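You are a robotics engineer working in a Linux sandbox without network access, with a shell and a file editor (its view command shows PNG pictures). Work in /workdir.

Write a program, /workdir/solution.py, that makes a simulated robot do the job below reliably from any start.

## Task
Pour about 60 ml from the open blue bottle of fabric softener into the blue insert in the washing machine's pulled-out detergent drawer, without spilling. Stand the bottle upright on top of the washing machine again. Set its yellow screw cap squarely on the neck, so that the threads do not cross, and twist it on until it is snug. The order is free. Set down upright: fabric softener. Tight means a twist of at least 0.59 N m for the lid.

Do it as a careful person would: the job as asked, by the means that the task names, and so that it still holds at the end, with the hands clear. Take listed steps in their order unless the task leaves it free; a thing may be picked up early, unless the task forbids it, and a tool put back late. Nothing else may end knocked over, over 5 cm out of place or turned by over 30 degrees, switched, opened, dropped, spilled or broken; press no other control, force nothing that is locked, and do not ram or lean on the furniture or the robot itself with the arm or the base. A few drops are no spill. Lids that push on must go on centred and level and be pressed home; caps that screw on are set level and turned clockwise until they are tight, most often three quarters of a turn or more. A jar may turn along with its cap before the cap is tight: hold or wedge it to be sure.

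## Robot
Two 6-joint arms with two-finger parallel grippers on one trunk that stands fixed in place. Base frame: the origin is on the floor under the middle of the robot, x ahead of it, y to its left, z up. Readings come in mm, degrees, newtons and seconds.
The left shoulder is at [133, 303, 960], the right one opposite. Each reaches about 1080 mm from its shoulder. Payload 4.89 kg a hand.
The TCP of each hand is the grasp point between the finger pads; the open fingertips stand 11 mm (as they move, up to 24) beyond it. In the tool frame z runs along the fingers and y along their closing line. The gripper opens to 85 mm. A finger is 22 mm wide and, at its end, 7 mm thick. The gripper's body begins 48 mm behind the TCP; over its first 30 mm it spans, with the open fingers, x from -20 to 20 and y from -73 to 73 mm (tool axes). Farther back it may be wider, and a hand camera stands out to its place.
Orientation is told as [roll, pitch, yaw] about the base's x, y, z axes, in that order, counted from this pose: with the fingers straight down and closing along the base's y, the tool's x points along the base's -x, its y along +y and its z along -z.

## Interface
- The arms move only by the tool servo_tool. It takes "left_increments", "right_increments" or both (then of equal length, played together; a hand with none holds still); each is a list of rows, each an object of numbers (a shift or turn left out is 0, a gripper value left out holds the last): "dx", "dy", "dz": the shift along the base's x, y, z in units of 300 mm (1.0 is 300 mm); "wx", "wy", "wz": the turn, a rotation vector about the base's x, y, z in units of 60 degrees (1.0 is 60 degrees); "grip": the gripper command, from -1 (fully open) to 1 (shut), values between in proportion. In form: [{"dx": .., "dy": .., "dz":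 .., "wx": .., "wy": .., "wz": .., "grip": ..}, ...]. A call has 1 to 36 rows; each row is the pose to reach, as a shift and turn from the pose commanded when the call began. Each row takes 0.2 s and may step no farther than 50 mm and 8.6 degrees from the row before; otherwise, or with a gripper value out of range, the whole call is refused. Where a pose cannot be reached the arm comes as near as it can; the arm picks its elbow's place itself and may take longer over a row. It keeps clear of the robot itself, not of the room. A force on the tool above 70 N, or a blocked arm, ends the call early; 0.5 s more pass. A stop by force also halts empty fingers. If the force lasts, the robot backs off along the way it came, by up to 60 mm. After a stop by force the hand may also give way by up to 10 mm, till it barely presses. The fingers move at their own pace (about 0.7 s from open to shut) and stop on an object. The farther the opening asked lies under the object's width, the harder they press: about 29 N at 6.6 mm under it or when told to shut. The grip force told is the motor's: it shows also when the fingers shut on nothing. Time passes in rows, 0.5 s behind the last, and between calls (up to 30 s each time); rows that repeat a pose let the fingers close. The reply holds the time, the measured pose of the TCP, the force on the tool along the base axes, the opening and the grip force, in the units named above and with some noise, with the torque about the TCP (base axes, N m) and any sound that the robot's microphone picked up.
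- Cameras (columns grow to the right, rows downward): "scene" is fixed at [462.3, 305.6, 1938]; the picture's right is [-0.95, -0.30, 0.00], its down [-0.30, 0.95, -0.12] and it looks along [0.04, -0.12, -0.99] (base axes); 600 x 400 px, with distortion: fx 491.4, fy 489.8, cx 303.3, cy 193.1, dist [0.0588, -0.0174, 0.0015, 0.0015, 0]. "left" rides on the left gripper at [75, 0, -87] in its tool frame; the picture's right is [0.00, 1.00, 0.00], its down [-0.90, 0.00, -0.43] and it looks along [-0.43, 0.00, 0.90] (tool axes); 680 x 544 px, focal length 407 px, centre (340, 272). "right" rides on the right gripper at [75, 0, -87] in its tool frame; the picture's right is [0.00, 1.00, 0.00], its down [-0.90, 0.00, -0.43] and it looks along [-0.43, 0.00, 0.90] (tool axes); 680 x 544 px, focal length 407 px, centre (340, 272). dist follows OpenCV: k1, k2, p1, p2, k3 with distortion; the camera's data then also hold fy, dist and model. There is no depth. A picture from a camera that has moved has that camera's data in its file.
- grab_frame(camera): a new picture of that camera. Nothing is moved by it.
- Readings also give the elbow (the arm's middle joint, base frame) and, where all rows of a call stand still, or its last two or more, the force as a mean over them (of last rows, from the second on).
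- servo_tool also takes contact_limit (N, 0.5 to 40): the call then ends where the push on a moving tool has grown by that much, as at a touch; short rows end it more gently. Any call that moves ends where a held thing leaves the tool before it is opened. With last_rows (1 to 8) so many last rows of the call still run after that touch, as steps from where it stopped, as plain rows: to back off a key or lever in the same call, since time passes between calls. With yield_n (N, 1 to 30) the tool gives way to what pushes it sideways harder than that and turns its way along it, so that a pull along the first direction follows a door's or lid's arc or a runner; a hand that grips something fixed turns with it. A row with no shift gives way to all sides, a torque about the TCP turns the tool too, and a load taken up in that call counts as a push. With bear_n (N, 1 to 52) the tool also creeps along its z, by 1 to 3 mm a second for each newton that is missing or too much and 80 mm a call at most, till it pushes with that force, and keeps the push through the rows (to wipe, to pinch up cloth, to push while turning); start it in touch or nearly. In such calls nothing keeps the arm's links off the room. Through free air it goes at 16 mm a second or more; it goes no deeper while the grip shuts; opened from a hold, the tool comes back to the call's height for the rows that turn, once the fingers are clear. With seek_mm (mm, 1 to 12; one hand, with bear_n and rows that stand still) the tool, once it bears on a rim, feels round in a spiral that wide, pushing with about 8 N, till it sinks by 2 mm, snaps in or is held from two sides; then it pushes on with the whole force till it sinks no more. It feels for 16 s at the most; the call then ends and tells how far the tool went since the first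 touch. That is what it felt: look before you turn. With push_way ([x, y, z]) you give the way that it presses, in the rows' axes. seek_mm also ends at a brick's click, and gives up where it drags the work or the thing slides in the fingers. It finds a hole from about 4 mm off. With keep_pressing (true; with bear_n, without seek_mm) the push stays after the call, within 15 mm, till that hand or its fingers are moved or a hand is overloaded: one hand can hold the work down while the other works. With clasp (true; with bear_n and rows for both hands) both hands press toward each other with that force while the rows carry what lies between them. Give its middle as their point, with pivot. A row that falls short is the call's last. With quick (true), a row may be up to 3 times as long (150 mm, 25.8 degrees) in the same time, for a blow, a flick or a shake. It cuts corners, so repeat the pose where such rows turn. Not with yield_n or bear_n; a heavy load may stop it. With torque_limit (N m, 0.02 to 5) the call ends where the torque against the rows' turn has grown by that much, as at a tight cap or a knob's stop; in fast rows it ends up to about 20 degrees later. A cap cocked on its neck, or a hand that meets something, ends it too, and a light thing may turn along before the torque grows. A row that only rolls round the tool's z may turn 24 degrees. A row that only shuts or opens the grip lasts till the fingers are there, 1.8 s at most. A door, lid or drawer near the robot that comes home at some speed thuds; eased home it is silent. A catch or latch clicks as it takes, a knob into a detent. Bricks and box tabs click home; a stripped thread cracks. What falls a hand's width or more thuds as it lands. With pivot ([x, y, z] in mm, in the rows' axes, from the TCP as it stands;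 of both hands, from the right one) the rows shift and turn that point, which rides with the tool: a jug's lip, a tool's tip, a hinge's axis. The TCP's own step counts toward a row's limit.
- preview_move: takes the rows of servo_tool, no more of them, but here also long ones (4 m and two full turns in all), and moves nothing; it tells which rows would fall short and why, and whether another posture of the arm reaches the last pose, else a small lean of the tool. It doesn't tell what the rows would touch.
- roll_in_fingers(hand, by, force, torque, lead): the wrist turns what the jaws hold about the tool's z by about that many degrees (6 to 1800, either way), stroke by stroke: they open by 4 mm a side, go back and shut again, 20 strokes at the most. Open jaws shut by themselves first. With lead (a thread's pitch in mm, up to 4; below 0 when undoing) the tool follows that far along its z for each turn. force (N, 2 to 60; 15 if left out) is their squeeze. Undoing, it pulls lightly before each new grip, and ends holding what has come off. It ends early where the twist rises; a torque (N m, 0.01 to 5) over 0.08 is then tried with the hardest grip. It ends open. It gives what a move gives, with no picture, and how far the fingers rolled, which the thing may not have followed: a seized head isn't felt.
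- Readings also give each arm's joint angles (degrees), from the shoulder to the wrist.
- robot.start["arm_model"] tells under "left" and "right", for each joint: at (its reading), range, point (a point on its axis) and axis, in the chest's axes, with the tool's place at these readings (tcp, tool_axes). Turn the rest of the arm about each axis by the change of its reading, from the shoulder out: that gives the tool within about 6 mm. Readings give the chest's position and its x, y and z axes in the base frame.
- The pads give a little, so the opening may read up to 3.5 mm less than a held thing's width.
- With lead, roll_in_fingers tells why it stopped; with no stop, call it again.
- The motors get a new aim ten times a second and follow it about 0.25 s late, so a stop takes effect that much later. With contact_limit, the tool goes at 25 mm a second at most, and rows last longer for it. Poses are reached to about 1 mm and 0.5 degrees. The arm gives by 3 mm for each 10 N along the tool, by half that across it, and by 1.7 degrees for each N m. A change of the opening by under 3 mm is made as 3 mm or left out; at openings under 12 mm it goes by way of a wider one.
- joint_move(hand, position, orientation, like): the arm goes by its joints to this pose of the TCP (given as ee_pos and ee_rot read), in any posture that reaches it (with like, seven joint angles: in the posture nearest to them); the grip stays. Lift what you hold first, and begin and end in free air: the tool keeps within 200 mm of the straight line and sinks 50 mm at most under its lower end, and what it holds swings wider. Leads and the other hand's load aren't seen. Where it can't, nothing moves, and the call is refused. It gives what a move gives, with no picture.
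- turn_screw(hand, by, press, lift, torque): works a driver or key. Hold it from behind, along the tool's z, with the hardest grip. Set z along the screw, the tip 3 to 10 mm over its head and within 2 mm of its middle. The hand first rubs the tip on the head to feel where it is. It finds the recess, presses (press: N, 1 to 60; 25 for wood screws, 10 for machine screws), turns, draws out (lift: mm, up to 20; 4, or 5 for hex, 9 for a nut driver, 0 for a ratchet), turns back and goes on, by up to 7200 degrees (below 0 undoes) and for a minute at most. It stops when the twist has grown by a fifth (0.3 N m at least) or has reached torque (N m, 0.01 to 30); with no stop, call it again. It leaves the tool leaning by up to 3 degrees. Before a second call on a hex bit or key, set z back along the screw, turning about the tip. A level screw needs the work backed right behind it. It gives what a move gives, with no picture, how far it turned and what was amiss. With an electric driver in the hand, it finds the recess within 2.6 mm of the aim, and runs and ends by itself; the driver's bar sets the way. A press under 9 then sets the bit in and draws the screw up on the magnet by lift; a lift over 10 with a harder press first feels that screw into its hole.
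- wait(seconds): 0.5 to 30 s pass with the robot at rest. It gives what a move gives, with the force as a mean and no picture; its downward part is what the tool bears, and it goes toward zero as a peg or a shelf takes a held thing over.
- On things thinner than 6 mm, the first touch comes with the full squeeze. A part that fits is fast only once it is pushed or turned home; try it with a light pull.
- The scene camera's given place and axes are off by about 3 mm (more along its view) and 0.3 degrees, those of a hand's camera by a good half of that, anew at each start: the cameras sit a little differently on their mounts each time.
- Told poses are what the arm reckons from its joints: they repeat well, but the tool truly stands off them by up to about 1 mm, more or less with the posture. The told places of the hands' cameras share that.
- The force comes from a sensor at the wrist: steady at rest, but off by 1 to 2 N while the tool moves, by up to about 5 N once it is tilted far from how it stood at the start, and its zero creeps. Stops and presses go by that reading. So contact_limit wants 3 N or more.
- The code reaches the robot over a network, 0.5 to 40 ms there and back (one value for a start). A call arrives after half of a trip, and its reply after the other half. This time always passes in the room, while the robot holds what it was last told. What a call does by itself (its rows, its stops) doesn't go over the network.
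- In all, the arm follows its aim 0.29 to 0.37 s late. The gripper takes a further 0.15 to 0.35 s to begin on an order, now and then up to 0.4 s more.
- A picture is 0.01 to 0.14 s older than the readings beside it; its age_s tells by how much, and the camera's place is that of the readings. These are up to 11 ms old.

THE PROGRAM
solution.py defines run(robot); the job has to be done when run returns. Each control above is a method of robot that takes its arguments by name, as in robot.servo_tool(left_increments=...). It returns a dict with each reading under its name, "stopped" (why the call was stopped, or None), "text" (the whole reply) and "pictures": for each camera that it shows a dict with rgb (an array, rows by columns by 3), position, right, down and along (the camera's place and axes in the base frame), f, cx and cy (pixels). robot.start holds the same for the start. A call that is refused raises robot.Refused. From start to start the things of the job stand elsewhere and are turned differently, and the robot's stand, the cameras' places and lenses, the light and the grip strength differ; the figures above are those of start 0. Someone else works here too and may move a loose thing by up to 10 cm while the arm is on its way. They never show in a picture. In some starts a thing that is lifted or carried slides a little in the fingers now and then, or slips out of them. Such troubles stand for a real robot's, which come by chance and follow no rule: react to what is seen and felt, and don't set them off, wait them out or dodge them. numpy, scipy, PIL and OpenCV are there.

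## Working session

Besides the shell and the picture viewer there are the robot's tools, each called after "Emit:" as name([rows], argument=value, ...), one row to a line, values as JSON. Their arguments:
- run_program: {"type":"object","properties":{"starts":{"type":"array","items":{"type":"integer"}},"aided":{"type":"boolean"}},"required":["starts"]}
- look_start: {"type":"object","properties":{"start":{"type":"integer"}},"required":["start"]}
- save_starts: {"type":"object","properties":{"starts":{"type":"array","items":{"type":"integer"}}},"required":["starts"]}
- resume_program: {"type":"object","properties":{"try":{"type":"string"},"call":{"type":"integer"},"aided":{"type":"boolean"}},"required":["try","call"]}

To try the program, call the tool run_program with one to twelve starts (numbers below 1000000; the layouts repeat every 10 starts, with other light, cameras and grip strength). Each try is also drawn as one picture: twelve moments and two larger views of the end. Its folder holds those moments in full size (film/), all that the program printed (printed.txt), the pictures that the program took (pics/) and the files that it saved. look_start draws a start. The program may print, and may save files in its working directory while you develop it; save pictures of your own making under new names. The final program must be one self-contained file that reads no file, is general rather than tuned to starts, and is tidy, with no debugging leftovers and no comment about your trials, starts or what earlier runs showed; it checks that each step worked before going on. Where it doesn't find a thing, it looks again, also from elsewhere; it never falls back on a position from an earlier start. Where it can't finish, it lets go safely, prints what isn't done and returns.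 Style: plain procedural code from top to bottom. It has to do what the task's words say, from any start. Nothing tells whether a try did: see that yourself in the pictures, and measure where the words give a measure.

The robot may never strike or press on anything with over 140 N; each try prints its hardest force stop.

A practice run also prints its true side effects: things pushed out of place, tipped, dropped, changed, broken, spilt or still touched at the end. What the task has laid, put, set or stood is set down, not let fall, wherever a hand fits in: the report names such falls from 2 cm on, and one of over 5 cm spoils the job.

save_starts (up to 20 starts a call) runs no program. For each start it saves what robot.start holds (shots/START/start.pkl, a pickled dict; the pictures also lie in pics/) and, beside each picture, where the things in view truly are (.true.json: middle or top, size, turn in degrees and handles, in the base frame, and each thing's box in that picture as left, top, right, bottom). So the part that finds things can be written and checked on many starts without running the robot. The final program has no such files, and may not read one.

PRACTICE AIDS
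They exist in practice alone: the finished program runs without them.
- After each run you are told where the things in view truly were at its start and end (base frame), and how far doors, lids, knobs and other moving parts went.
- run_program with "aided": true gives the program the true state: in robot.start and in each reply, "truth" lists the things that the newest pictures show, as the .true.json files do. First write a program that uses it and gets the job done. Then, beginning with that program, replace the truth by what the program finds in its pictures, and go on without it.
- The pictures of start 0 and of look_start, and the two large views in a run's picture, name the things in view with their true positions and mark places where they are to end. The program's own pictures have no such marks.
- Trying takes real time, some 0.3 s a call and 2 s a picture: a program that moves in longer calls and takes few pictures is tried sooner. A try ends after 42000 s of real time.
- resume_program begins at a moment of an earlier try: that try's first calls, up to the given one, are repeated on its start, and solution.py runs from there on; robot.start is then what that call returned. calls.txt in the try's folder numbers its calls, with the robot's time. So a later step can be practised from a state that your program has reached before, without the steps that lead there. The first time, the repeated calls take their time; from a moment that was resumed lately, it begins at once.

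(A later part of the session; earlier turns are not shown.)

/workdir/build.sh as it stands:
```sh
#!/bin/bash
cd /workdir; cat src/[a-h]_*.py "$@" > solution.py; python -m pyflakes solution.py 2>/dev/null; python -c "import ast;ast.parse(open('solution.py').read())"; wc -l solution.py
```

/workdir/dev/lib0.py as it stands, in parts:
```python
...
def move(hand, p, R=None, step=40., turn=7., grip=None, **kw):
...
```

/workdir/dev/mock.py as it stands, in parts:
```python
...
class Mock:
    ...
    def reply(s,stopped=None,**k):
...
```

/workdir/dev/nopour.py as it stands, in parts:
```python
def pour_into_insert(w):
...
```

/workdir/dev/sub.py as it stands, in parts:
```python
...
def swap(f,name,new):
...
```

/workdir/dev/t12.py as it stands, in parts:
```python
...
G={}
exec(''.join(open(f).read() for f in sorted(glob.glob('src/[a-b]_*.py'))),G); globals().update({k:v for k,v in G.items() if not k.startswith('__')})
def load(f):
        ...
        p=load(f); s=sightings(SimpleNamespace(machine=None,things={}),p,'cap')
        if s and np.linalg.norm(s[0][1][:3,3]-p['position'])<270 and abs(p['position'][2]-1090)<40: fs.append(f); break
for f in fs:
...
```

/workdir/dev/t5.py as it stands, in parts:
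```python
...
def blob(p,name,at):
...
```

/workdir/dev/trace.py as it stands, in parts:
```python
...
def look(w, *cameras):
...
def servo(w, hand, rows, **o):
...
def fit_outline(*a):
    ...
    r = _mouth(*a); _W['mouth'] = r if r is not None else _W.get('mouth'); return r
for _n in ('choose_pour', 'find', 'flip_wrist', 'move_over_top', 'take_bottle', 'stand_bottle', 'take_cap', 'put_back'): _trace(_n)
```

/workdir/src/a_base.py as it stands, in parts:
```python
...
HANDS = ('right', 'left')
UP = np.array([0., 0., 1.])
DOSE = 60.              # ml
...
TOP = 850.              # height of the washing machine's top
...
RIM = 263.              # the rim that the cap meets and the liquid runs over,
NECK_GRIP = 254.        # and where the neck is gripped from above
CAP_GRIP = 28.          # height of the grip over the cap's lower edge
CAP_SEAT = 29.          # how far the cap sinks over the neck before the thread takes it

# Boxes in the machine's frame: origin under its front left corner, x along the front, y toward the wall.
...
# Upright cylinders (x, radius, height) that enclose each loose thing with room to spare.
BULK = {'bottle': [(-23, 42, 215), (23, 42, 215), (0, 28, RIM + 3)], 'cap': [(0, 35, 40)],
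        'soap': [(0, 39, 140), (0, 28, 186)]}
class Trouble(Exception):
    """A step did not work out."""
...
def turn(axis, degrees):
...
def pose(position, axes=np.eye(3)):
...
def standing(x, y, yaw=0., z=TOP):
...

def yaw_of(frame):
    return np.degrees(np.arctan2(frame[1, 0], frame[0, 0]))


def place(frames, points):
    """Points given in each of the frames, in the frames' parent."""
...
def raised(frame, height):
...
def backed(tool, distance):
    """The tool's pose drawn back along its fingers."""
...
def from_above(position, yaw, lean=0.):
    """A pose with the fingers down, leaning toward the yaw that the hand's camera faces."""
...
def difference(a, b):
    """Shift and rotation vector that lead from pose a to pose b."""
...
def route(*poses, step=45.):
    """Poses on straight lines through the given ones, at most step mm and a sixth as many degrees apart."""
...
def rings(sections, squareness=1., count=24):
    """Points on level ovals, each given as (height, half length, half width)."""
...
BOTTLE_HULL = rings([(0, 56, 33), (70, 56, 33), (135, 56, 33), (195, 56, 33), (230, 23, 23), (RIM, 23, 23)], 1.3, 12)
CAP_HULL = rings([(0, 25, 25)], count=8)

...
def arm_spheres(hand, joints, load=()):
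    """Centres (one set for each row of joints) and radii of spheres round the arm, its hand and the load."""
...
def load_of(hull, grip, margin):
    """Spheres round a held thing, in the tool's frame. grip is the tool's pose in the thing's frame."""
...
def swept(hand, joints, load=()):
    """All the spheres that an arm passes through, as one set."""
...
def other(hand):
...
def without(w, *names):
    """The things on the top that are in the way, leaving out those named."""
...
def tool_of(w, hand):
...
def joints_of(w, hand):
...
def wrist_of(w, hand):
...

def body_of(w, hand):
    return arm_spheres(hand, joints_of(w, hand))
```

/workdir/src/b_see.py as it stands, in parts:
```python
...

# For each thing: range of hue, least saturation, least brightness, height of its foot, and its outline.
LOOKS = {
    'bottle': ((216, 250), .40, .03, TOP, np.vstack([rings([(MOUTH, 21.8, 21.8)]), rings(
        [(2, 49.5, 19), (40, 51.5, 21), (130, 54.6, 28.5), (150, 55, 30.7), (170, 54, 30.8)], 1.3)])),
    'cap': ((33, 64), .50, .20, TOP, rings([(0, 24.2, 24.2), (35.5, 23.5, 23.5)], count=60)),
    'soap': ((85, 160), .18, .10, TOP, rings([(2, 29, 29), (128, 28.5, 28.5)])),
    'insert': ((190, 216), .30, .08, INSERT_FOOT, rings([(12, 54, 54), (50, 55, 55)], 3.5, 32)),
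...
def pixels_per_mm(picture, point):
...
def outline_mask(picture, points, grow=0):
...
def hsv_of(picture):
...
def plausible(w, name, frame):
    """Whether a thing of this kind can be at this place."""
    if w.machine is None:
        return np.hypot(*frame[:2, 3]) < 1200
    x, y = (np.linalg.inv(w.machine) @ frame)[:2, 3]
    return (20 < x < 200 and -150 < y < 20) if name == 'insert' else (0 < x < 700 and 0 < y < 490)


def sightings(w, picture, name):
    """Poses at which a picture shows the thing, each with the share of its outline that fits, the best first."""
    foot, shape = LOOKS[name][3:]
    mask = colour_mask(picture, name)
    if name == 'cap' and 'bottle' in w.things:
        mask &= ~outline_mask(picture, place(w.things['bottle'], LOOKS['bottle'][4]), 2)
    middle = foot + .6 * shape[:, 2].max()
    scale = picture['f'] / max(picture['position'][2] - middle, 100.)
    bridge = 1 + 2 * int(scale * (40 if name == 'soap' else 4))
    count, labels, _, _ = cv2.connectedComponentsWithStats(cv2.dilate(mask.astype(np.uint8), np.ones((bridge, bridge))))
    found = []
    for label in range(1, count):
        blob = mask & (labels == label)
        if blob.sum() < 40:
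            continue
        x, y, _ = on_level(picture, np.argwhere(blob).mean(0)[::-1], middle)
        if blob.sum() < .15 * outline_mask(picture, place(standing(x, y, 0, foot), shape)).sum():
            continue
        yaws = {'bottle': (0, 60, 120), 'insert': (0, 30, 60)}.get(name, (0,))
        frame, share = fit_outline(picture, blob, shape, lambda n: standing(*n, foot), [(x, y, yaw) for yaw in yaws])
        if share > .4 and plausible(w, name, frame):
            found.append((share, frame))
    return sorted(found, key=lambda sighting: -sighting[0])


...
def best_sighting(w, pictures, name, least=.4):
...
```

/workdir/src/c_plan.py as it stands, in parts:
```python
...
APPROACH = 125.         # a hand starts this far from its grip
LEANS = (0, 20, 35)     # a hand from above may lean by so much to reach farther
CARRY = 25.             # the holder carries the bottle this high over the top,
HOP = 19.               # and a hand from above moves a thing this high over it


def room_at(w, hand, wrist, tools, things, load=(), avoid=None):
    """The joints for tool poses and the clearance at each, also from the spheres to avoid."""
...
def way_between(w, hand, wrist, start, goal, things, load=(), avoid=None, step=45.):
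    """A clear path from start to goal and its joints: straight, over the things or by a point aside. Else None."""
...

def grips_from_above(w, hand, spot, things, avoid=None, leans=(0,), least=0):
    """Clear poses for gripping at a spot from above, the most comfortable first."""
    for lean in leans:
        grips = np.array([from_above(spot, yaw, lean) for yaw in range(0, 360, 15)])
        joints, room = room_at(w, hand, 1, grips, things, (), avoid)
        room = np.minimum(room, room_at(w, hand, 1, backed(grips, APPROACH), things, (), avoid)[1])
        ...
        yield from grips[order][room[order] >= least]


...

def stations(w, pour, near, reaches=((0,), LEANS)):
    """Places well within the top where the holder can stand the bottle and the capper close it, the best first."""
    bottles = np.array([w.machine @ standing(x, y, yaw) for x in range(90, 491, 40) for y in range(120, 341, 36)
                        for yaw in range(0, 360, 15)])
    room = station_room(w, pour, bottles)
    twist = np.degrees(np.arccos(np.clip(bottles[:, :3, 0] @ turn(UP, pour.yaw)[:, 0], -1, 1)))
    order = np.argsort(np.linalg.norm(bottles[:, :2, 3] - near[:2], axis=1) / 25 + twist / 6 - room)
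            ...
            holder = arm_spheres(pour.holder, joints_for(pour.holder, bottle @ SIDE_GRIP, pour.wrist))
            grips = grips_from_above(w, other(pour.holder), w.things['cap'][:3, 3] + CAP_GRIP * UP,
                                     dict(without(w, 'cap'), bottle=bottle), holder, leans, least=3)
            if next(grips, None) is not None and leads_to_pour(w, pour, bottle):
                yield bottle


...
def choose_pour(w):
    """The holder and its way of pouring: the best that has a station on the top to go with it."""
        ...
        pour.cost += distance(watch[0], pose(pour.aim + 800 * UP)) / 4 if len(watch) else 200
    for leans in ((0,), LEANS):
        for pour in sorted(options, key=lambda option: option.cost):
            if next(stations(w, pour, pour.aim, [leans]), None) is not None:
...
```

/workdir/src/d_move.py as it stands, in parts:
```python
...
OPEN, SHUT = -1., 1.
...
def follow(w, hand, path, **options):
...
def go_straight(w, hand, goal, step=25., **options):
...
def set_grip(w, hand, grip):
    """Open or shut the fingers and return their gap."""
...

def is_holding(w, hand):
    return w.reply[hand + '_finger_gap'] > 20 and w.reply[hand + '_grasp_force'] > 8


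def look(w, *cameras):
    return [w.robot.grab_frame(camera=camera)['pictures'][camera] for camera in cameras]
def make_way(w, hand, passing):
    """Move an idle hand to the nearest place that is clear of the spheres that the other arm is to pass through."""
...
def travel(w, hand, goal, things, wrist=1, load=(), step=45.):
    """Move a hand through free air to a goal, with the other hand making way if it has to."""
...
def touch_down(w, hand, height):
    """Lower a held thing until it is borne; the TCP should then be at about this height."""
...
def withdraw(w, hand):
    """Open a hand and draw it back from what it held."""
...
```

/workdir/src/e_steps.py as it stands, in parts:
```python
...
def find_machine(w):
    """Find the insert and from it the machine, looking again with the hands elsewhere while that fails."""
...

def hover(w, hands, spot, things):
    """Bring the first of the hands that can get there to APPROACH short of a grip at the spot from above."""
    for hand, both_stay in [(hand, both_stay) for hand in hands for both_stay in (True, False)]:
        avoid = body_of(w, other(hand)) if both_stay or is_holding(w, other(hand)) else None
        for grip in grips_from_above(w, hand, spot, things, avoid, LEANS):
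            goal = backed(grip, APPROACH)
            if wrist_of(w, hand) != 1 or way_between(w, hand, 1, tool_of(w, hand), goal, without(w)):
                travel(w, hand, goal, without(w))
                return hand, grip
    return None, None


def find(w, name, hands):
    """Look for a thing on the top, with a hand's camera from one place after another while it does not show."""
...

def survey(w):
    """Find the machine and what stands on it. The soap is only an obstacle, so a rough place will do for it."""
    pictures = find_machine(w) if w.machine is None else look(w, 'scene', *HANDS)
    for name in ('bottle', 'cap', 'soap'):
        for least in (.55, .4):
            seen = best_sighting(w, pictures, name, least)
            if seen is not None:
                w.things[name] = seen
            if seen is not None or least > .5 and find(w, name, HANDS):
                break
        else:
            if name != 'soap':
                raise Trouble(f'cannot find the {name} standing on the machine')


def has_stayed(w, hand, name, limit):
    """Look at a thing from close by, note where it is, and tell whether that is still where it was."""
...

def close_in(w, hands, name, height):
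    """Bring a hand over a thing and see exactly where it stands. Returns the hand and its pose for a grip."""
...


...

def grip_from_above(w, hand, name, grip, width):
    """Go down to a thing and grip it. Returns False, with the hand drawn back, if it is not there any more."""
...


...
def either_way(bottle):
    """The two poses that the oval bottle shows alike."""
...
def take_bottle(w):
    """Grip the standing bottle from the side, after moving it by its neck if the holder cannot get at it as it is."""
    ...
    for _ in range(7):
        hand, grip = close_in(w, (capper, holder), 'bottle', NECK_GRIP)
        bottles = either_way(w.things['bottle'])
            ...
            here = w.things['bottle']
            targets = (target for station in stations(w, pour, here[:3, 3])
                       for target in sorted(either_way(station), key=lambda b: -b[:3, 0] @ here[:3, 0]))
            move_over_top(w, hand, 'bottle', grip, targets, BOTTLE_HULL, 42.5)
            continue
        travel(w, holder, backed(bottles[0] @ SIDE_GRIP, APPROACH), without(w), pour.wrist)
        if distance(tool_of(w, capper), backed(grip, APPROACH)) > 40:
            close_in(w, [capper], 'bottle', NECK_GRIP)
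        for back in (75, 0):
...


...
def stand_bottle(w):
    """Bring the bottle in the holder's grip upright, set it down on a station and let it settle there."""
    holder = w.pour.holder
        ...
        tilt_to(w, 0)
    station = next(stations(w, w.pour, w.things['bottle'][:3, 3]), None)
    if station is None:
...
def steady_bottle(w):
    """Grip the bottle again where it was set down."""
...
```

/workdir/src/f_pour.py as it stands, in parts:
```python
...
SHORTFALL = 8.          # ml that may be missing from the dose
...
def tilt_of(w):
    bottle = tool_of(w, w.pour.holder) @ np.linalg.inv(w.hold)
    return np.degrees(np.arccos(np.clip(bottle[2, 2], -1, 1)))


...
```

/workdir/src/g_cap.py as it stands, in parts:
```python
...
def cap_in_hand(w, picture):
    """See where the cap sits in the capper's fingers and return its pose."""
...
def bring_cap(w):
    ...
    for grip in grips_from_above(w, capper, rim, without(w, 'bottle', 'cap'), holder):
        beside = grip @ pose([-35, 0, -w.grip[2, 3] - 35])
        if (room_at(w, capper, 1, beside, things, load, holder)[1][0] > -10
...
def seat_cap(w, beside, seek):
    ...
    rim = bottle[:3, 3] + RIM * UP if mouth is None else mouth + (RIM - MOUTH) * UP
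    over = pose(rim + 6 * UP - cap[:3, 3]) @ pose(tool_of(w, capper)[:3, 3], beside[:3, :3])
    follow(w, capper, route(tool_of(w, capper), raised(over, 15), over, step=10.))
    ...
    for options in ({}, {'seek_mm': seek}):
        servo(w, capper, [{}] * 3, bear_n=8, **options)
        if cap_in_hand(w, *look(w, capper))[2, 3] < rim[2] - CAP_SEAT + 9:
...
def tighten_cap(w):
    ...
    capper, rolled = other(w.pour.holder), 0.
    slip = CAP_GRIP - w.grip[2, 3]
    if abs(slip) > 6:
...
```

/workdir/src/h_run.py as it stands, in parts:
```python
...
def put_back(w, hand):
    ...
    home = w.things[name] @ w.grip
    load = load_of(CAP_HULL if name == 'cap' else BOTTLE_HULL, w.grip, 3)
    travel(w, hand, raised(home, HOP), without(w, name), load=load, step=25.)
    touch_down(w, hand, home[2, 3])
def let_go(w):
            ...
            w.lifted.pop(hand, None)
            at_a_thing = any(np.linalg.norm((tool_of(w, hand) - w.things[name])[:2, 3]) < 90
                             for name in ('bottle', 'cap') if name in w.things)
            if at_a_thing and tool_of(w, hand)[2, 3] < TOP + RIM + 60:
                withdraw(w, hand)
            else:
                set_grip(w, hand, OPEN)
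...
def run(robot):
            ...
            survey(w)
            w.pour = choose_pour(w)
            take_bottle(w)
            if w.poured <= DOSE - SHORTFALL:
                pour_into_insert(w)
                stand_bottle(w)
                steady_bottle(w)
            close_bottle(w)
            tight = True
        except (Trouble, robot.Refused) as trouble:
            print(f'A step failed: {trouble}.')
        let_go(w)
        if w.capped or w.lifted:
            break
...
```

View /workdir/dev/a.png

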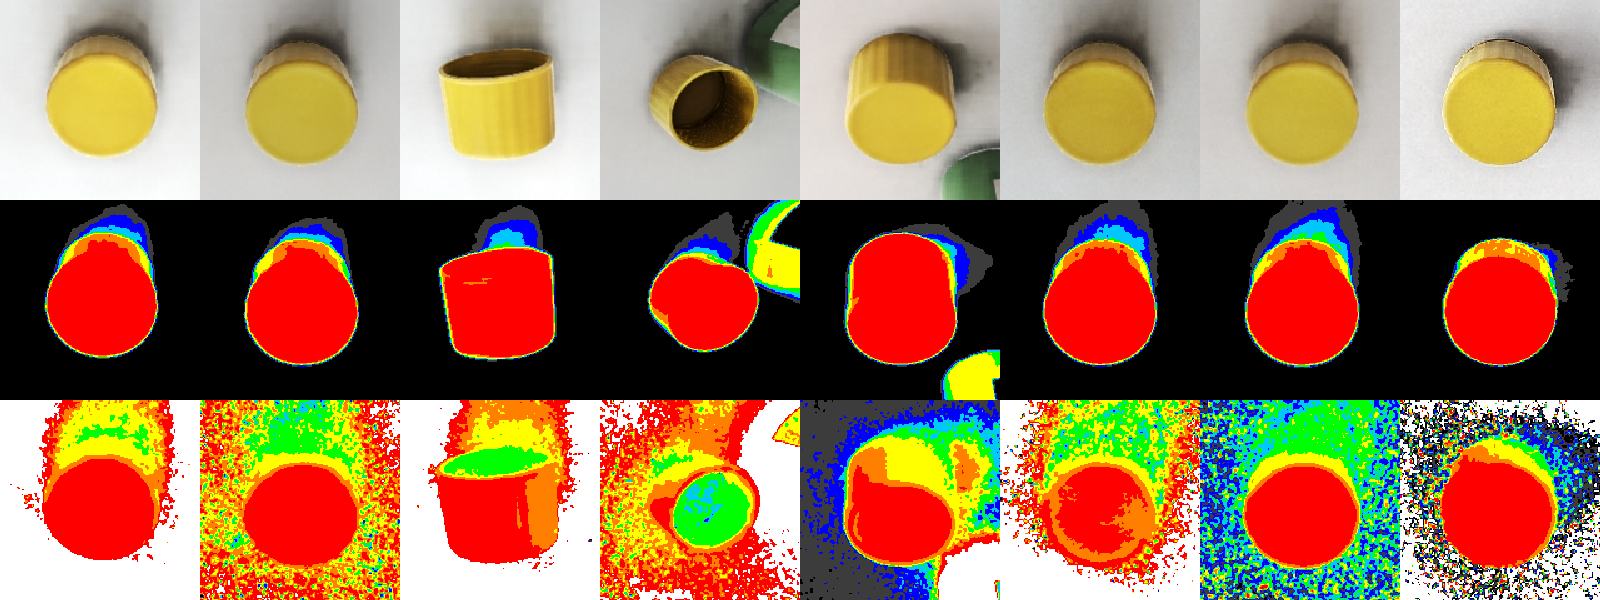

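```bash
cd /workdir && cat dev/sub.py && python - <<'EOF'
import sys; sys.path.insert(0,'dev')
def sub(f,a,b):
    s=open(f).read(); assert s.count(a)==1,(f,a,s.count(a)); open(f,'w').write(s.replace(a,b))
A,B,C,D,E,F,Gc,H=['src/'+n+'.py' for n in 'a_base b_see c_plan d_move e_steps f_pour g_cap h_run'.split()]
sub(A,"""NECK_GRIP = 254.        # and where the neck is gripped from above
CAP_GRIP = 28.          # height of the grip over the cap's lower edge
CAP_SEAT = 29.          # how far the cap sinks over the neck before the thread takes it
""","""NECK = 244.             # and where the neck is gripped from above
CAP_HALF = 18.          # half the cap's height; its frame lies at its middle, with z toward its closed end
CAP_RADIUS = 24.2
CAP_SEAT = 11.          # how far the cap's middle sinks under the rim before the thread takes it
SHORT = 10.             # a grip from above stays this far short of the spot that it is meant for
""")
sub(A,"'cap': [(0, 35, 40)]","'cap': [(0, 36, 26)]")
sub(A,"""def yaw_of(frame):""",'''def resting(x, y, yaw=0., tip=0):
    """The cap's pose on the top: upright (tip 0), lying with its closed end toward the yaw (90) or upside down (180)."""
    return pose([x, y, TOP + (CAP_RADIUS if tip == 90 else CAP_HALF)], turn(UP, yaw) @ turn([0, 1, 0], tip))


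def tip_of(frame):
    return np.degrees(np.arccos(np.clip(frame[2, 2], -1, 1)))


def yaw_of(frame):''')
sub(A,"CAP_HULL = rings([(0, 25, 25)], count=8)","CAP_HULL = rings([(z, CAP_RADIUS, CAP_RADIUS) for z in (-CAP_HALF, CAP_HALF)], count=8)")
sub(B,"height of its foot","height of its frame")
sub(B,"""'cap': ((33, 64), .50, .20, TOP, rings([(0, 24.2, 24.2), (35.5, 23.5, 23.5)], count=60)),""","""'cap': ((33, 64), .50, .20, TOP + CAP_HALF, rings([(-18, 24.2, 24.2), (17.5, 23.5, 23.5)], count=60)),""")
sub(B,"(0 < x < 700 and 0 < y < 490)","(0 < x < 800 and 0 < y < 500)")
sub(B,'''def sightings(w, picture, name):''','''def cap_from(picture, blob, x, y):
    """The pose and fit of a cap at rest: its outline tells if it lies, and its dark inside which end is open."""
    shape, (hue, saturation, value) = LOOKS['cap'][4], hsv_of(picture)
    span = 1 + 2 * int(10 * pixels_per_mm(picture, resting(x, y)[:3, 3]))
    near = cv2.dilate(blob.astype(np.uint8), np.ones((span, span))) > 0
    whole = near & (hue > 33) & (hue < 64) & (saturation > .3)      # the wall looks pale from a steep angle
    whole = cv2.morphologyEx(whole.astype(np.uint8), cv2.MORPH_OPEN, np.ones((3, 3), np.uint8)) > 0
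    on_end = fit_outline(picture, whole, shape, lambda n: resting(*n), [(x, y)])
    lying = fit_outline(picture, whole, shape, lambda n: resting(*n, 90), [(x, y, yaw) for yaw in (0, 60, 120)])
    cap, share = lying if lying[1] > on_end[1] + .12 else on_end
    facing = np.sign(cap[:3, 2] @ (picture['position'] - cap[:3, 3]))
    end = outline_mask(picture, place(cap, rings([(facing * CAP_HALF, 15, 15)])))
    shows_inside = end.any() and np.median(value[end]) < .55 * np.percentile(value[blob], 90)
    return cap @ pose([0, 0, 0], turn([1, 0, 0], 180 * (shows_inside == (facing > 0)))), share


def sightings(w, picture, name):''')
sub(B,"""        yaws = {'bottle': (0, 60, 120), 'insert': (0, 30, 60)}.get(name, (0,))
        frame, share = fit_outline(picture, blob, shape, lambda n: standing(*n, foot), [(x, y, yaw) for yaw in yaws])
""","""        guesses = [(x, y, yaw) for yaw in {'bottle': (0, 60, 120), 'insert': (0, 30, 60)}.get(name, (0,))]
        frame, share = (cap_from(picture, blob, x, y) if name == 'cap'
                        else fit_outline(picture, blob, shape, lambda n: standing(*n, foot), guesses))
""")
EOF
cat > dev/t13.py <<'EOF'
import sys,glob,json,numpy as np,cv2
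from PIL import Image
G={}
src=''.join(open(f).read() for f in sorted(glob.glob('src/[a-b]_*.py')))
src=src.replace("    return cap @ pose([0, 0, 0], turn([1, 0, 0], 180 *","    DBG.append((on_end[1],lying[1],np.median(value[end])/np.percentile(value[blob],90) if end.any() else -1))\n    return cap @ pose([0, 0, 0], turn([1, 0, 0], 180 *")
G['DBG']=DBG=[]
exec(src,G); globals().update({k:v for k,v in G.items() if not k.startswith('__')})
np.set_printoptions(precision=1,suppress=True,linewidth=200)
def load(f):
    p=json.load(open(f[:-4]+'.json')); p['rgb']=np.array(Image.open(f).convert('RGB')); return p
for pat in sys.argv[1:]:
  for f in sorted(glob.glob(pat)):
    p=load(f); DBG.clear(); s=sightings(SimpleNamespace(machine=None,things={}),p,'cap')
    s=[x for x in s if x[0]>.55]
    if s:
        sh,fr=s[0]; d=[d for d in DBG if sh in d[:2]][0]
        print(f[5:].replace('/pics','')[:-4].ljust(24),'%.2f'%sh,fr[:2,3],'tip %3.0f'%tip_of(fr),'yaw %4.0f'%yaw_of(fr[:,2:]) if 10<tip_of(fr)<170 else ' '*8,'end %.2f lying %.2f dark %.2f'%d,'dist %.0f'%np.linalg.norm(fr[:3,3]-p['position']))
EOF
python dev/t13.py 'runs/017_start4/pics/*.png' 'runs/017_start5/pics/*.png'
```

```text
def sub(f,a,b):
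    f='/workdir/'+f; s=open(f).read(); assert s.count(a)>=1,(f,a); open(f,'w').write(s.replace(a,b))
def swap(f,name,new):
    import re
    f='/workdir/'+f; s=open(f).read(); a=s.index('def '+name+'('); m=re.search(r'\n\n\n(?=\S)|\n*\Z',s[a:]); open(f,'w').write(s[:a]+new.strip('\n')+s[a+m.start():])
017_start4/000_left      0.59 [847.8 222.3] tip   0          end 0.59 lying 0.66 dark 1.21 dist 812
017_start4/000_right     1.00 [851.5 220.7] tip   0          end 1.00 lying 1.00 dark 1.00 dist 733
017_start4/000_scene     1.00 [848.7 228.3] tip   0          end 1.00 lying 0.84 dark 0.99 dist 1147
017_start4/003_left      0.69 [847.5 222.5] tip   0          end 0.69 lying 0.72 dark 1.17 dist 611
017_start4/005_left      0.69 [846.4 222.4] tip   0          end 0.69 lying 0.59 dark 1.20 dist 560
017_start4/017_left      0.72 [846.5 222.4] tip   0          end 0.72 lying 0.56 dark 1.17 dist 605
017_start4/021_left      0.72 [847.3 222.4] tip   0          end 0.72 lying 0.59 dark 1.21 dist 605
017_start4/023_left      0.72 [847.2 222.4] tip   0          end 0.72 lying 0.56 dark 1.27 dist 605
017_start4/040_scene     1.00 [848.7 228.3] tip   0          end 1.00 lying 0.84 dark 0.99 dist 1147
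017_start4/060_left      1.00 [849.7 220.7] tip   0          end 1.00 lying 0.56 dark 0.99 dist 235
017_start4/062_left      1.00 [849.4 220.3] tip   0          end 1.00 lying 0.66 dark 0.99 dist 169
017_start4/072_scene     0.91 [887.  230.8] tip   0          end 0.91 lying 1.00 dark 0.98 dist 1161
017_start4/074_left      0.97 [884.4 223.2] tip  90 yaw    5 end 0.66 lying 0.97 dark 0.34 dist 344
017_start4/075_scene     0.91 [886.9 230.8] tip   0          end 0.91 lying 1.00 dark 0.98 dist 1161
017_start4/077_left      1.00 [884.3 223.2] tip  90 yaw    5 end 0.66 lying 1.00 dark 0.35 dist 344
017_start4/082_scene     0.94 [886.6 230.9] tip   0          end 0.94 lying 1.00 dark 0.97 dist 1160
017_start4/083_right     0.81 [891.1 226. ] tip   0          end 0.81 lying 0.88 dark 1.01 dist 631
017_start4/086_left      0.84 [-500.1 -325.8] tip  90 yaw   35 end 0.69 lying 0.84 dark 0.93 dist 1369
017_start4/089_left      0.56 [-372.8 -247.4] tip   0          end 0.56 lying 0.56 dark 1.04 dist 1227
017_start4/092_left      0.56 [-372.9 -247.3] tip   0          end 0.56 lying 0.59 dark 1.04 dist 1227
017_start4/097_left      1.00 [884.8 223.3] tip  90 yaw    5 end 0.59 lying 1.00 dark 0.29 dist 228
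017_start4/099_left      1.00 [884.  223.1] tip  90 yaw    5 end 0.66 lying 1.00 dark 0.26 dist 162
017_start4/155_scene     0.91 [891.8 233. ] tip   0          end 0.91 lying 0.97 dark 0.97 dist 1162
017_start4/157_left      1.00 [888.9 224.7] tip  90 yaw   -0 end 0.62 lying 1.00 dark 0.29 dist 231
017_start4/158_scene     0.94 [891.1 232.6] tip   0          end 0.94 lying 1.00 dark 0.97 dist 1162
017_start4/160_left      1.00 [888.9 224.8] tip  90 yaw   -0 end 0.59 lying 1.00 dark 0.29 dist 231
017_start4/167_left      0.78 [894.9 224.4] tip   0          end 0.78 lying 0.78 dark 1.05 dist 653
017_start4/173_left      0.81 [893.  224.8] tip   0          end 0.81 lying 0.81 dark 1.05 dist 628
017_start4/174_left      0.84 [892.8 225. ] tip   0          end 0.84 lying 0.84 dark 1.05 dist 628
017_start4/176_left      0.84 [893.4 225.2] tip   0          end 0.84 lying 0.81 dark 1.07 dist 628
017_start4/180_left      1.00 [889.1 224.7] tip  90 yaw   -1 end 0.62 lying 1.00 dark 0.29 dist 229
017_start4/181_scene     0.84 [889.1 233.2] tip  90 yaw    2 end 0.72 lying 0.84 dark 0.22 dist 1155
017_start4/182_left      1.00 [889.1 224.7] tip  90 yaw   -1 end 0.56 lying 1.00 dark 0.29 dist 229
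017_start4/184_left      1.00 [888.9 224.5] tip  90 yaw   -0 end 0.59 lying 1.00 dark 0.28 dist 228
017_start4/185_scene     1.00 [888.8 233.6] tip  90 yaw    5 end 0.88 lying 1.00 dark 0.22 dist 1155
017_start4/186_left      1.00 [888.9 224.5] tip  90 yaw   -0 end 0.59 lying 1.00 dark 0.28 dist 228
017_start4/188_left      1.00 [888.9 224.5] tip  90 yaw   -0 end 0.59 lying 1.00 dark 0.28 dist 228
017_start4/189_scene     1.00 [889.2 233.1] tip  90 yaw    3 end 0.84 lying 1.00 dark 0.22 dist 1155
017_start4/190_left      1.00 [888.8 224.5] tip  90 yaw   -0 end 0.59 lying 1.00 dark 0.31 dist 228
017_start4/192_left      1.00 [888.9 224.8] tip  90 yaw   -0 end 0.62 lying 1.00 dark 0.28 dist 229
017_start4/194_left      1.00 [888.3 224.4] tip  90 yaw   -0 end 0.69 lying 1.00 dark 0.26 dist 163
017_start4/248_scene     0.97 [896.2 233.4] tip   0          end 0.97 lying 1.00 dark 0.96 dist 1164
017_start4/250_left      1.00 [893.6 225.9] tip  90 yaw   -1 end 0.56 lying 1.00 dark 0.30 dist 227
017_start4/251_scene     0.97 [896.4 233.3] tip   0          end 0.97 lying 1.00 dark 0.96 dist 1164
017_start4/253_left      1.00 [893.6 225.9] tip  90 yaw   -1 end 0.59 lying 1.00 dark 0.30 dist 227
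017_start4/260_left      0.81 [900.4 225. ] tip   0          end 0.81 lying 0.81 dark 1.10 dist 657
017_start4/265_left      0.88 [897.7 226.3] tip   0          end 0.88 lying 0.84 dark 1.04 dist 632
017_start4/266_left      0.84 [897.4 226.8] tip   0          end 0.84 lying 0.84 dark 1.04 dist 631
017_start4/268_left      0.84 [898.2 226.2] tip   0          end 0.84 lying 0.84 dark 1.04 dist 632
017_start4/273_left      1.00 [894.1 225.5] tip  90 yaw   -0 end 0.59 lying 1.00 dark 0.29 dist 228
017_start4/274_scene     0.84 [895.6 234.1] tip   0          end 0.84 lying 0.88 dark 0.98 dist 1163
017_start4/275_left      1.00 [894.  225.5] tip  90 yaw   -0 end 0.62 lying 1.00 dark 0.29 dist 228
017_start4/277_left      1.00 [893.9 225.8] tip  90 yaw   -0 end 0.56 lying 1.00 dark 0.29 dist 227
017_start4/278_scene     0.91 [895.7 234.5] tip   0          end 0.91 lying 0.91 dark 0.97 dist 1163
017_start4/279_left      1.00 [893.9 225.8] tip  90 yaw   -0 end 0.59 lying 1.00 dark 0.29 dist 227
017_start4/281_left      1.00 [893.9 225.7] tip  90 yaw   -0 end 0.53 lying 1.00 dark 0.29 dist 227
017_start4/282_scene     0.97 [895.5 234.2] tip   0          end 0.97 lying 0.94 dark 0.97 dist 1163
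017_start4/283_left      1.00 [894.  225.7] tip  90 yaw   -0 end 0.56 lying 1.00 dark 0.29 dist 227
017_start4/285_left      1.00 [893.9 226. ] tip  90 yaw   -0 end 0.59 lying 1.00 dark 0.28 dist 226
017_start4/286_scene     1.00 [892.  235.9] tip  90 yaw  108 end 0.88 lying 1.00 dark 0.89 dist 1156
017_start4/287_left      1.00 [894.  225.9] tip  90 yaw   -0 end 0.56 lying 1.00 dark 0.28 dist 226
017_start4/289_left      1.00 [894. 226.] tip  90 yaw   -1 end 0.56 lying 1.00 dark 0.30 dist 228
017_start4/290_scene     0.97 [895.6 234.2] tip   0          end 0.97 lying 0.97 dark 0.97 dist 1163
017_start4/291_left      1.00 [894. 226.] tip  90 yaw   -1 end 0.53 lying 1.00 dark 0.29 dist 228
017_start4/296_scene     0.94 [896.3 233. ] tip   0          end 0.94 lying 1.00 dark 0.96 dist 1164
017_start4/298_left      1.00 [894.1 225.7] tip  90 yaw   -0 end 0.47 lying 1.00 dark 0.33 dist 267
017_start4/299_scene     0.97 [896.3 233.3] tip   0          end 0.97 lying 1.00 dark 0.96 dist 1164
017_start4/301_left      1.00 [894.2 225.7] tip  90 yaw   -0 end 0.47 lying 1.00 dark 0.32 dist 267
017_start5/000_left      0.66 [799.6 218.8] tip   0          end 0.66 lying 0.59 dark 1.30 dist 682
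017_start5/000_scene     1.00 [801.  217.8] tip   0          end 1.00 lying 0.88 dark 0.99 dist 1036
017_start5/003_left      1.00 [799.5 218.3] tip   0          end 1.00 lying 0.97 dark 0.99 dist 544
017_start5/010_left      1.00 [799.4 218. ] tip   0          end 1.00 lying 0.97 dark 1.00 dist 545
017_start5/011_left      1.00 [799.3 217.9] tip   0          end 1.00 lying 1.00 dark 0.99 dist 545
017_start5/013_left      1.00 [799.4 218. ] tip   0          end 1.00 lying 1.00 dark 1.00 dist 545
017_start5/029_scene     1.00 [801.  217.8] tip   0          end 1.00 lying 0.88 dark 1.00 dist 1036
017_start5/050_left      1.00 [800.3 218.3] tip   0          end 1.00 lying 0.47 dark 0.99 dist 235
017_start5/052_left      1.00 [800.2 219.1] tip   0          end 1.00 lying 0.59 dark 0.99 dist 169
017_start5/063_scene     0.81 [698.  349.9] tip 180          end 0.81 lying 0.62 dark 0.35 dist 1046
017_start5/065_left      0.88 [698.2 350.1] tip 180          end 0.88 lying 0.78 dark 0.22 dist 341
017_start5/066_scene     0.81 [698.5 349.4] tip 180          end 0.81 lying 0.72 dark 0.35 dist 1046
017_start5/068_left      0.91 [698.2 350.1] tip 180          end 0.91 lying 0.84 dark 0.22 dist 341
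017_start5/073_scene     0.84 [698.3 349.8] tip 180          end 0.84 lying 0.75 dark 0.37 dist 1046
017_start5/074_right     1.00 [695.7 350.1] tip 180          end 1.00 lying 1.00 dark 0.24 dist 567
017_start5/078_scene     0.84 [698. 350.] tip 180          end 0.84 lying 0.69 dark 0.37 dist 1046
017_start5/079_right     1.00 [695.7 349.8] tip 180          end 1.00 lying 1.00 dark 0.26 dist 567
017_start5/080_left      0.66 [697.5 348.4] tip 180          end 0.66 lying 0.53 dark 0.20 dist 493
017_start5/084_scene     0.84 [697.7 350. ] tip 180          end 0.84 lying 0.75 dark 0.37 dist 1046
017_start5/085_right     1.00 [695.7 349.8] tip 180          end 1.00 lying 1.00 dark 0.27 dist 567
017_start5/086_left      0.62 [697.7 348.6] tip 180          end 0.62 lying 0.47 dark 0.21 dist 493
017_start5/102_scene     0.84 [698.  349.9] tip 180          end 0.84 lying 0.72 dark 0.37 dist 1046
017_start5/105_scene     0.84 [698.3 349.4] tip 180          end 0.84 lying 0.78 dark 0.37 dist 1046
017_start5/111_scene     0.84 [698.2 349.8] tip 180          end 0.84 lying 0.78 dark 0.37 dist 1046
017_start5/112_right     1.00 [696.3 349.3] tip 180          end 1.00 lying 1.00 dark 0.22 dist 566
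```

```bash
cd /workdir && python - <<'EOF'
import sys; sys.path.insert(0,'dev')
from sub import swap
def sub(f,a,b):
    s=open(f).read(); assert s.count(a)==1,(f,a,s.count(a)); open(f,'w').write(s.replace(a,b))
A,B,C,D,E,F,Gc,H=['src/'+n+'.py' for n in 'a_base b_see c_plan d_move e_steps f_pour g_cap h_run'.split()]

sub(A,"""CAP_HULL = rings([(z, CAP_RADIUS, CAP_RADIUS) for z in (-CAP_HALF, CAP_HALF)], count=8)
""","""CAP_HULL = rings([(z, CAP_RADIUS, CAP_RADIUS) for z in (-CAP_HALF, CAP_HALF)], count=8)
HULLS = {'bottle': BOTTLE_HULL, 'cap': CAP_HULL}
""")
sub(A,'''def body_of(w, hand):
    return arm_spheres(hand, joints_of(w, hand))
''','''def body_of(w, hand):
    return arm_spheres(hand, joints_of(w, hand))


def is_holding(w, hand):
    return w.reply[hand + '_finger_gap'] > 20 and w.reply[hand + '_grasp_force'] > 8


def busy_arm(w, hand):
    """The other arm's spheres if it holds something and so cannot make way for this hand, else None."""
    return body_of(w, other(hand)) if is_holding(w, other(hand)) else None
''')
sub(D,'''def is_holding(w, hand):
    return w.reply[hand + '_finger_gap'] > 20 and w.reply[hand + '_grasp_force'] > 8


''','')
sub(A,'''def yaw_of(frame):''','''def lies(cap):
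    return 45 < tip_of(cap) < 135


def yaw_of(frame):''')

sub(B,"def cap_from(picture, blob, x, y):","def cap_from(w, picture, blob, x, y):")
sub(B,"(cap_from(picture, blob, x, y) if","(cap_from(w, picture, blob, x, y) if")
sub(B,"""    facing = np.sign(cap[:3, 2] @ (picture['position'] - cap[:3, 3]))
    end = outline_mask(picture, place(cap, rings([(facing * CAP_HALF, 15, 15)])))
    shows_inside = end.any() and np.median(value[end]) < .55 * np.percentile(value[blob], 90)
    return cap @ pose([0, 0, 0], turn([1, 0, 0], 180 * (shows_inside == (facing > 0)))), share
""","""    facing = cap[:3, 2] @ (picture['position'] - cap[:3, 3])
    end = outline_mask(picture, place(cap, rings([(np.sign(facing) * CAP_HALF, 15, 15)])))
    if end.any() and abs(facing) > 40:
        reverse = (np.median(value[end]) < .5 * np.percentile(value[blob], 90)) == (facing > 0)
    else:
        reverse = w.things.get('cap', cap)[:3, 2] @ cap[:3, 2] < 0
    return cap @ pose([0, 0, 0], turn([1, 0, 0], 180 * reverse)), share
""")

sub(C,"""LEANS = (0, 20, 35)     # a hand from above may lean by so much to reach farther
""","")
sub(C,"""HOP = 19.               # and a hand from above moves a thing this high over it
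""","""HOP = 19.               # and a hand from above moves a thing this high over it
LEANS = (0, 20, 35, -20, -35, 45, -45)      # a hand from above may lean to reach farther or past an obstacle
""")
swap(C,'grips_from_above','''
def grips_from_above(w, hand, spot, things, avoid=None, leans=(0,), least=0, yaws=range(0, 360, 15)):
    """Clear poses for gripping at a spot from above, the most comfortable first."""
    for lean in leans:
        grips = backed(np.array([from_above(spot, yaw, lean) for yaw in yaws]), SHORT)
        joints, room = room_at(w, hand, 1, grips, things, (), avoid)
        room = np.minimum(room, room_at(w, hand, 1, backed(grips, APPROACH), things, (), avoid)[1])
        order = np.argsort(np.abs(joints[:, 5]) / 10 - np.minimum(room, 10))
        yield from grips[order][room[order] >= least]
''')
sub(C,"def stations(w, pour, near, reaches=((0,), LEANS)):","def stations(w, pour, near, reaches=((0,), LEANS, ())):")
sub(C,'''    """Places well within the top where the holder can stand the bottle and the capper close it, the best first."""
''','''    """Places well within the top where the holder can stand the bottle and the capper close it, the best first.

    They leave the capper room to take the cap with one of the given sets of leans; an empty set asks for none.
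    """
''')
sub(C,"""w.things['cap'][:3, 3] + CAP_GRIP * UP,""","""w.things['cap'][:3, 3],""")
sub(C,"if next(grips, None) is not None and leads_to_pour","if (not leans or next(grips, None) is not None) and leads_to_pour")
sub(C,"    for leans in ((0,), LEANS):\n","    for leans in ((0,), LEANS, ()):\n")
open(C,'a').write('''def cap_grips(w, hands, cap, leans, least=0):
    """Each hand's clear grips on a resting cap. A lying one is taken round its wall or across its ends."""
    yaws = yaw_of(cap[:, 2:]) + np.arange(0, 360, 90) if lies(cap) else range(0, 360, 15)
    return [(hand, grip) for hand in hands
            for grip in grips_from_above(w, hand, cap[:3, 3], without(w, 'cap'), busy_arm(w, hand), leans, least, yaws)]


def readiness(w, hands, cap):
    """A score for a resting cap: being upright counts most, then whether the next step is within reach."""
    if tip_of(cap) < 45:
        next_step = cap_grips(w, [other(w.pour.holder)], cap, (0,), 10)
    else:
        next_step = [grip for _, grip in cap_grips(w, hands, cap, (45, -45), 2)
                     if not lies(cap) or grip[:3, 2] @ cap[:3, 2] < -.5]
    return (2 if next_step else bool(cap_grips(w, hands, cap, (0,), 5))) - round(tip_of(cap) / 30)


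def cap_moves(w, hands):
    """Moves (hand, grip, target) of the cap to free spots, those that leave it readiest first.

    A hand that takes the cap leaning by 45 degrees and sets it down leaning the other way gives it a quarter turn.
    """
    cap, things, scores, moves = w.things['cap'], without(w, 'cap'), {}, []
    spots = place(w.machine, [[x, y, TOP + CAP_HALF] for x in range(120, 481, 60) for y in range(120, 361, 80)])
    spots = [spot for spot in spots if all(np.hypot(*(spot - frame[:3, 3])[:2]) > 130 for frame in things.values())]
    for hand in hands:
        shifts = [(lean, lean) for lean in LEANS if cap_grips(w, [hand], cap, (lean,))][:2]
        for lean, end_lean in shifts + ([(45, -45), (-45, 45)] if tip_of(cap) > 45 else []):
            ends = [end for spot in spots
                    for end in grips_from_above(w, hand, spot, things, busy_arm(w, hand), (end_lean,), 0, range(0, 360, 30))]
            for _, grip in cap_grips(w, [hand], cap, (lean,))[:4]:
                for end in ends:
                    target = end @ np.linalg.inv(grip) @ cap
                    target[2, 3] = TOP + (CAP_RADIUS if lies(target) else CAP_HALF)
                    key = tuple(target[:3, 2:].round(1).flat)
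                    if key not in scores:
                        scores[key] = readiness(w, hands, target)
                    effort = np.linalg.norm(difference(grip, end), axis=1) @ [1, 2] + 3 * abs(lean)
                    moves.append((effort - 2000 * scores[key], hand, grip, target))
    return [move[1:] for move in sorted(moves, key=lambda move: move[0])]


''')

swap(E,'hover','''
def hover(w, hands, spot, things):
    """Bring the first of the hands that can get there to APPROACH short of a grip at the spot from above."""
    for hand, lean in [(hand, lean) for hand in hands for lean in LEANS]:
        for avoid in (body_of(w, other(hand)), busy_arm(w, hand)):
            for grip in grips_from_above(w, hand, spot, things, avoid, (lean,)):
                goal = backed(grip, APPROACH)
                if wrist_of(w, hand) != 1 or way_between(w, hand, 1, tool_of(w, hand), goal, without(w)):
                    travel(w, hand, goal, without(w))
                    return hand, grip
    return None, None
''')
swap(E,'survey','''
def survey(w):
    """Find the machine and what stands on it. The soap is only an obstacle, so a rough place will do for it."""
    pictures = find_machine(w) if w.machine is None else look(w, 'scene', *HANDS)
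    for name in ('bottle', 'cap', 'soap'):
        seen = best_sighting(w, pictures, name, .55)
        if seen is None and name not in w.things and not find(w, name, HANDS):
            seen = best_sighting(w, pictures, name)
        if seen is not None:
            w.things[name] = seen
        if name not in w.things and name != 'soap':
            raise Trouble(f'cannot find the {name} on the machine')
''')
swap(E,'close_in','''
def close_in(w, hands, name):
    """Bring a hand over the cap or the bottle's neck and see exactly where it is. Returns the hand and a grip."""
    for _ in range(5):
        before = w.things[name]
        hand, grip = hover(w, hands, before[:3, 3] + NECK * UP * (name == 'bottle'), without(w, name))
        if hand is None:
            raise Trouble(f'cannot reach the {name}')
        if has_stayed(w, hand, name, 25):
            return hand, pose(w.things[name][:3, 3] - before[:3, 3]) @ grip
        if w.things[name] is before and not find(w, name, [hand]):
            break
    raise Trouble(f'cannot find the {name} on the machine')
''')
swap(E,'grip_from_above','''
def grip_from_above(w, hand, name, grip):
    """Go down to a thing and grip it. Returns False, with the hand drawn back, if it is not as it was any more."""
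    go_straight(w, hand, backed(grip, 55))
    before = w.things[name]
    width = 42.5 if name == 'bottle' else 2 * CAP_HALF if abs(grip[:3, 1] @ before[:3, 2]) > .7 else 49.5
    if has_stayed(w, hand, name, 8) and w.things[name][:3, 2] @ before[:3, 2] > .97:
        go_straight(w, hand, pose(w.things[name][:3, 3] - before[:3, 3]) @ grip, contact_limit=12)
        if abs(set_grip(w, hand, SHUT) - width) < 3.5:
            w.things[name] = pose(w.things[name][:3, 3], before[:3, :3])
            w.grip, w.lifted[hand] = np.linalg.inv(w.things[name]) @ tool_of(w, hand), name
            return True
        set_grip(w, hand, OPEN)
    go_straight(w, hand, backed(grip, APPROACH))
    return False
''')
swap(E,'move_over_top','''
def move_over_top(w, name, moves):
    """Make the first clear one of the moves (hand, grip, target), with the thing gripped from above and barely lifted."""
    for hand, grip, target in moves:
        inside = np.linalg.inv(w.things[name]) @ grip
        load, end = load_of(HULLS[name], inside, 3), target @ inside
        path = route(raised(grip, HOP), raised(end, HOP), backed(end, APPROACH), step=25.)
        joints, room = room_at(w, hand, 1, path, without(w, name), load, busy_arm(w, hand))
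        if np.abs(np.diff(joints, axis=0)).max() < 40 and room.min() >= 0:
            break
    else:
        raise Trouble(f'found no better place for the {name}')
    travel(w, hand, backed(grip, APPROACH), without(w))
    make_way(w, other(hand), swept(hand, joints, load))
    if grip_from_above(w, hand, name, grip):
        start, end = tool_of(w, hand), target @ w.grip
        follow(w, hand, route(start, raised(start, HOP), raised(end, HOP), step=25.))
        touch_down(w, hand, end[2, 3])
        w.things[name] = target
        withdraw(w, hand)
''')
sub(E,"close_in(w, (capper, holder), 'bottle', NECK_GRIP)","close_in(w, (capper, holder), 'bottle')")
sub(E,"close_in(w, [capper], 'bottle', NECK_GRIP)","close_in(w, [capper], 'bottle')")
sub(E,"""            targets = (target for station in stations(w, pour, here[:3, 3])
                       for target in sorted(either_way(station), key=lambda b: -b[:3, 0] @ here[:3, 0]))
            move_over_top(w, hand, 'bottle', grip, targets, BOTTLE_HULL, 42.5)
""","""            move_over_top(w, 'bottle', ((hand, grip, target) for station in stations(w, pour, here[:3, 3])
                                        for target in sorted(either_way(station), key=lambda b: -b[:3, 0] @ here[:3, 0])))
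""")
sub(E,"station = next(stations(w, w.pour, w.things['bottle'][:3, 3]), None)","station = next(stations(w, w.pour, place(w.machine, [[290, 240, TOP]])[0]), None)")
sub(E,"set it down on a station and let it settle there","set it down toward the middle of the top and let it settle")
sub(F,"""    bottle = tool_of(w, w.pour.holder) @ np.linalg.inv(w.hold)
    return np.degrees(np.arccos(np.clip(bottle[2, 2], -1, 1)))
""","""    return tip_of(tool_of(w, w.pour.holder) @ np.linalg.inv(w.hold))
""")

swap(Gc,'take_cap','''
def ready_cap(w, hands):
    """Right and shift the cap until the capper can take it from straight above. Returns that grip."""
    for _ in range(9):
        hand, grip = close_in(w, hands, 'cap')
        if hand != w.pour.holder and grip[2, 2] < -.99 and tip_of(w.things['cap']) < 45:
            return grip
        move_over_top(w, 'cap', cap_moves(w, hands))
    raise Trouble('cannot stand the cap upright within reach')


def take_cap(w):
    capper = other(w.pour.holder)
    for _ in range(4):
        grip = ready_cap(w, [capper])
        if grip_from_above(w, capper, 'cap', grip):
            go_straight(w, capper, backed(grip, APPROACH))
            return cap_in_hand(w, *look(w, capper))
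    raise Trouble('cannot get a grip on the cap')
''')
sub(Gc,"beside = grip @ pose([-35, 0, -w.grip[2, 3] - 35])","beside = grip @ pose([-35, 0, SHORT - w.grip[2, 3] - CAP_HALF - 35])")
sub(Gc,"over = pose(rim + 6 * UP - cap[:3, 3])","over = pose(rim + (CAP_HALF + 6) * UP - cap[:3, 3])")
sub(Gc,"servo(w, capper, [{}] * 3, bear_n=8, **options)","servo(w, capper, [{}] * 18, bear_n=8, **options)")
sub(Gc,"slip = CAP_GRIP - w.grip[2, 3]","slip = SHORT - w.grip[2, 3]")
sub(H,"load = load_of(CAP_HULL if name == 'cap' else BOTTLE_HULL, w.grip, 3)\n    travel(w, hand, raised(home, HOP), without(w, name), load=load, step=25.)","travel(w, hand, raised(home, HOP), without(w, name), load=load_of(HULLS[name], w.grip, 3), step=25.)")
sub(H,"""            at_a_thing = any(np.linalg.norm((tool_of(w, hand) - w.things[name])[:2, 3]) < 90
                             for name in ('bottle', 'cap') if name in w.things)
            if at_a_thing and tool_of(w, hand)[2, 3] < TOP + RIM + 60:
                withdraw(w, hand)
""","""            tcp = tool_of(w, hand)[:3, 3]
            if any(np.linalg.norm(place(w.things[name], hull) - tcp, axis=1).min() < 70
                   for name, hull in HULLS.items() if name in w.things):
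                withdraw(w, hand)
""")
sub(H,"""            w.pour = choose_pour(w)
            take_bottle(w)
            if w.poured <= DOSE - SHORTFALL:
                pour_into_insert(w)
                stand_bottle(w)
                steady_bottle(w)
""","""            if w.poured <= DOSE - SHORTFALL:
                w.pour = choose_pour(w)
                take_bottle(w)
                pour_into_insert(w)
                stand_bottle(w)
                steady_bottle(w)
            else:
                ready_cap(w, (other(w.pour.holder), w.pour.holder))
                take_bottle(w)
""")
EOF
tail -5 src/c_plan.py | cat -A | cut -c1-80; grep -n "CAP_GRIP\|NECK_GRIP" src/*.py; sed -n '/^def choose_pour/,/^def cap_grips/p' src/c_plan.py | cat -A | cut -c1-60 | tail -8; ./build.sh
```

```text
                    effort = np.linalg.norm(difference(grip, end), axis=1) @ [1,
                    moves.append((effort - 2000 * scores[key], hand, grip, targe
    return [move[1:] for move in sorted(moves, key=lambda move: move[0])]$
$
$
    for leans in ((0,), LEANS, ()):$
        for pour in sorted(options, key=lambda option: optio
            if next(stations(w, pour, pour.aim, [leans]), No
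                return pour$
    raise Trouble('found no way to reach both the bottle and
$
$
def cap_grips(w, hands, cap, leans, least=0):$
1319 solution.py
```

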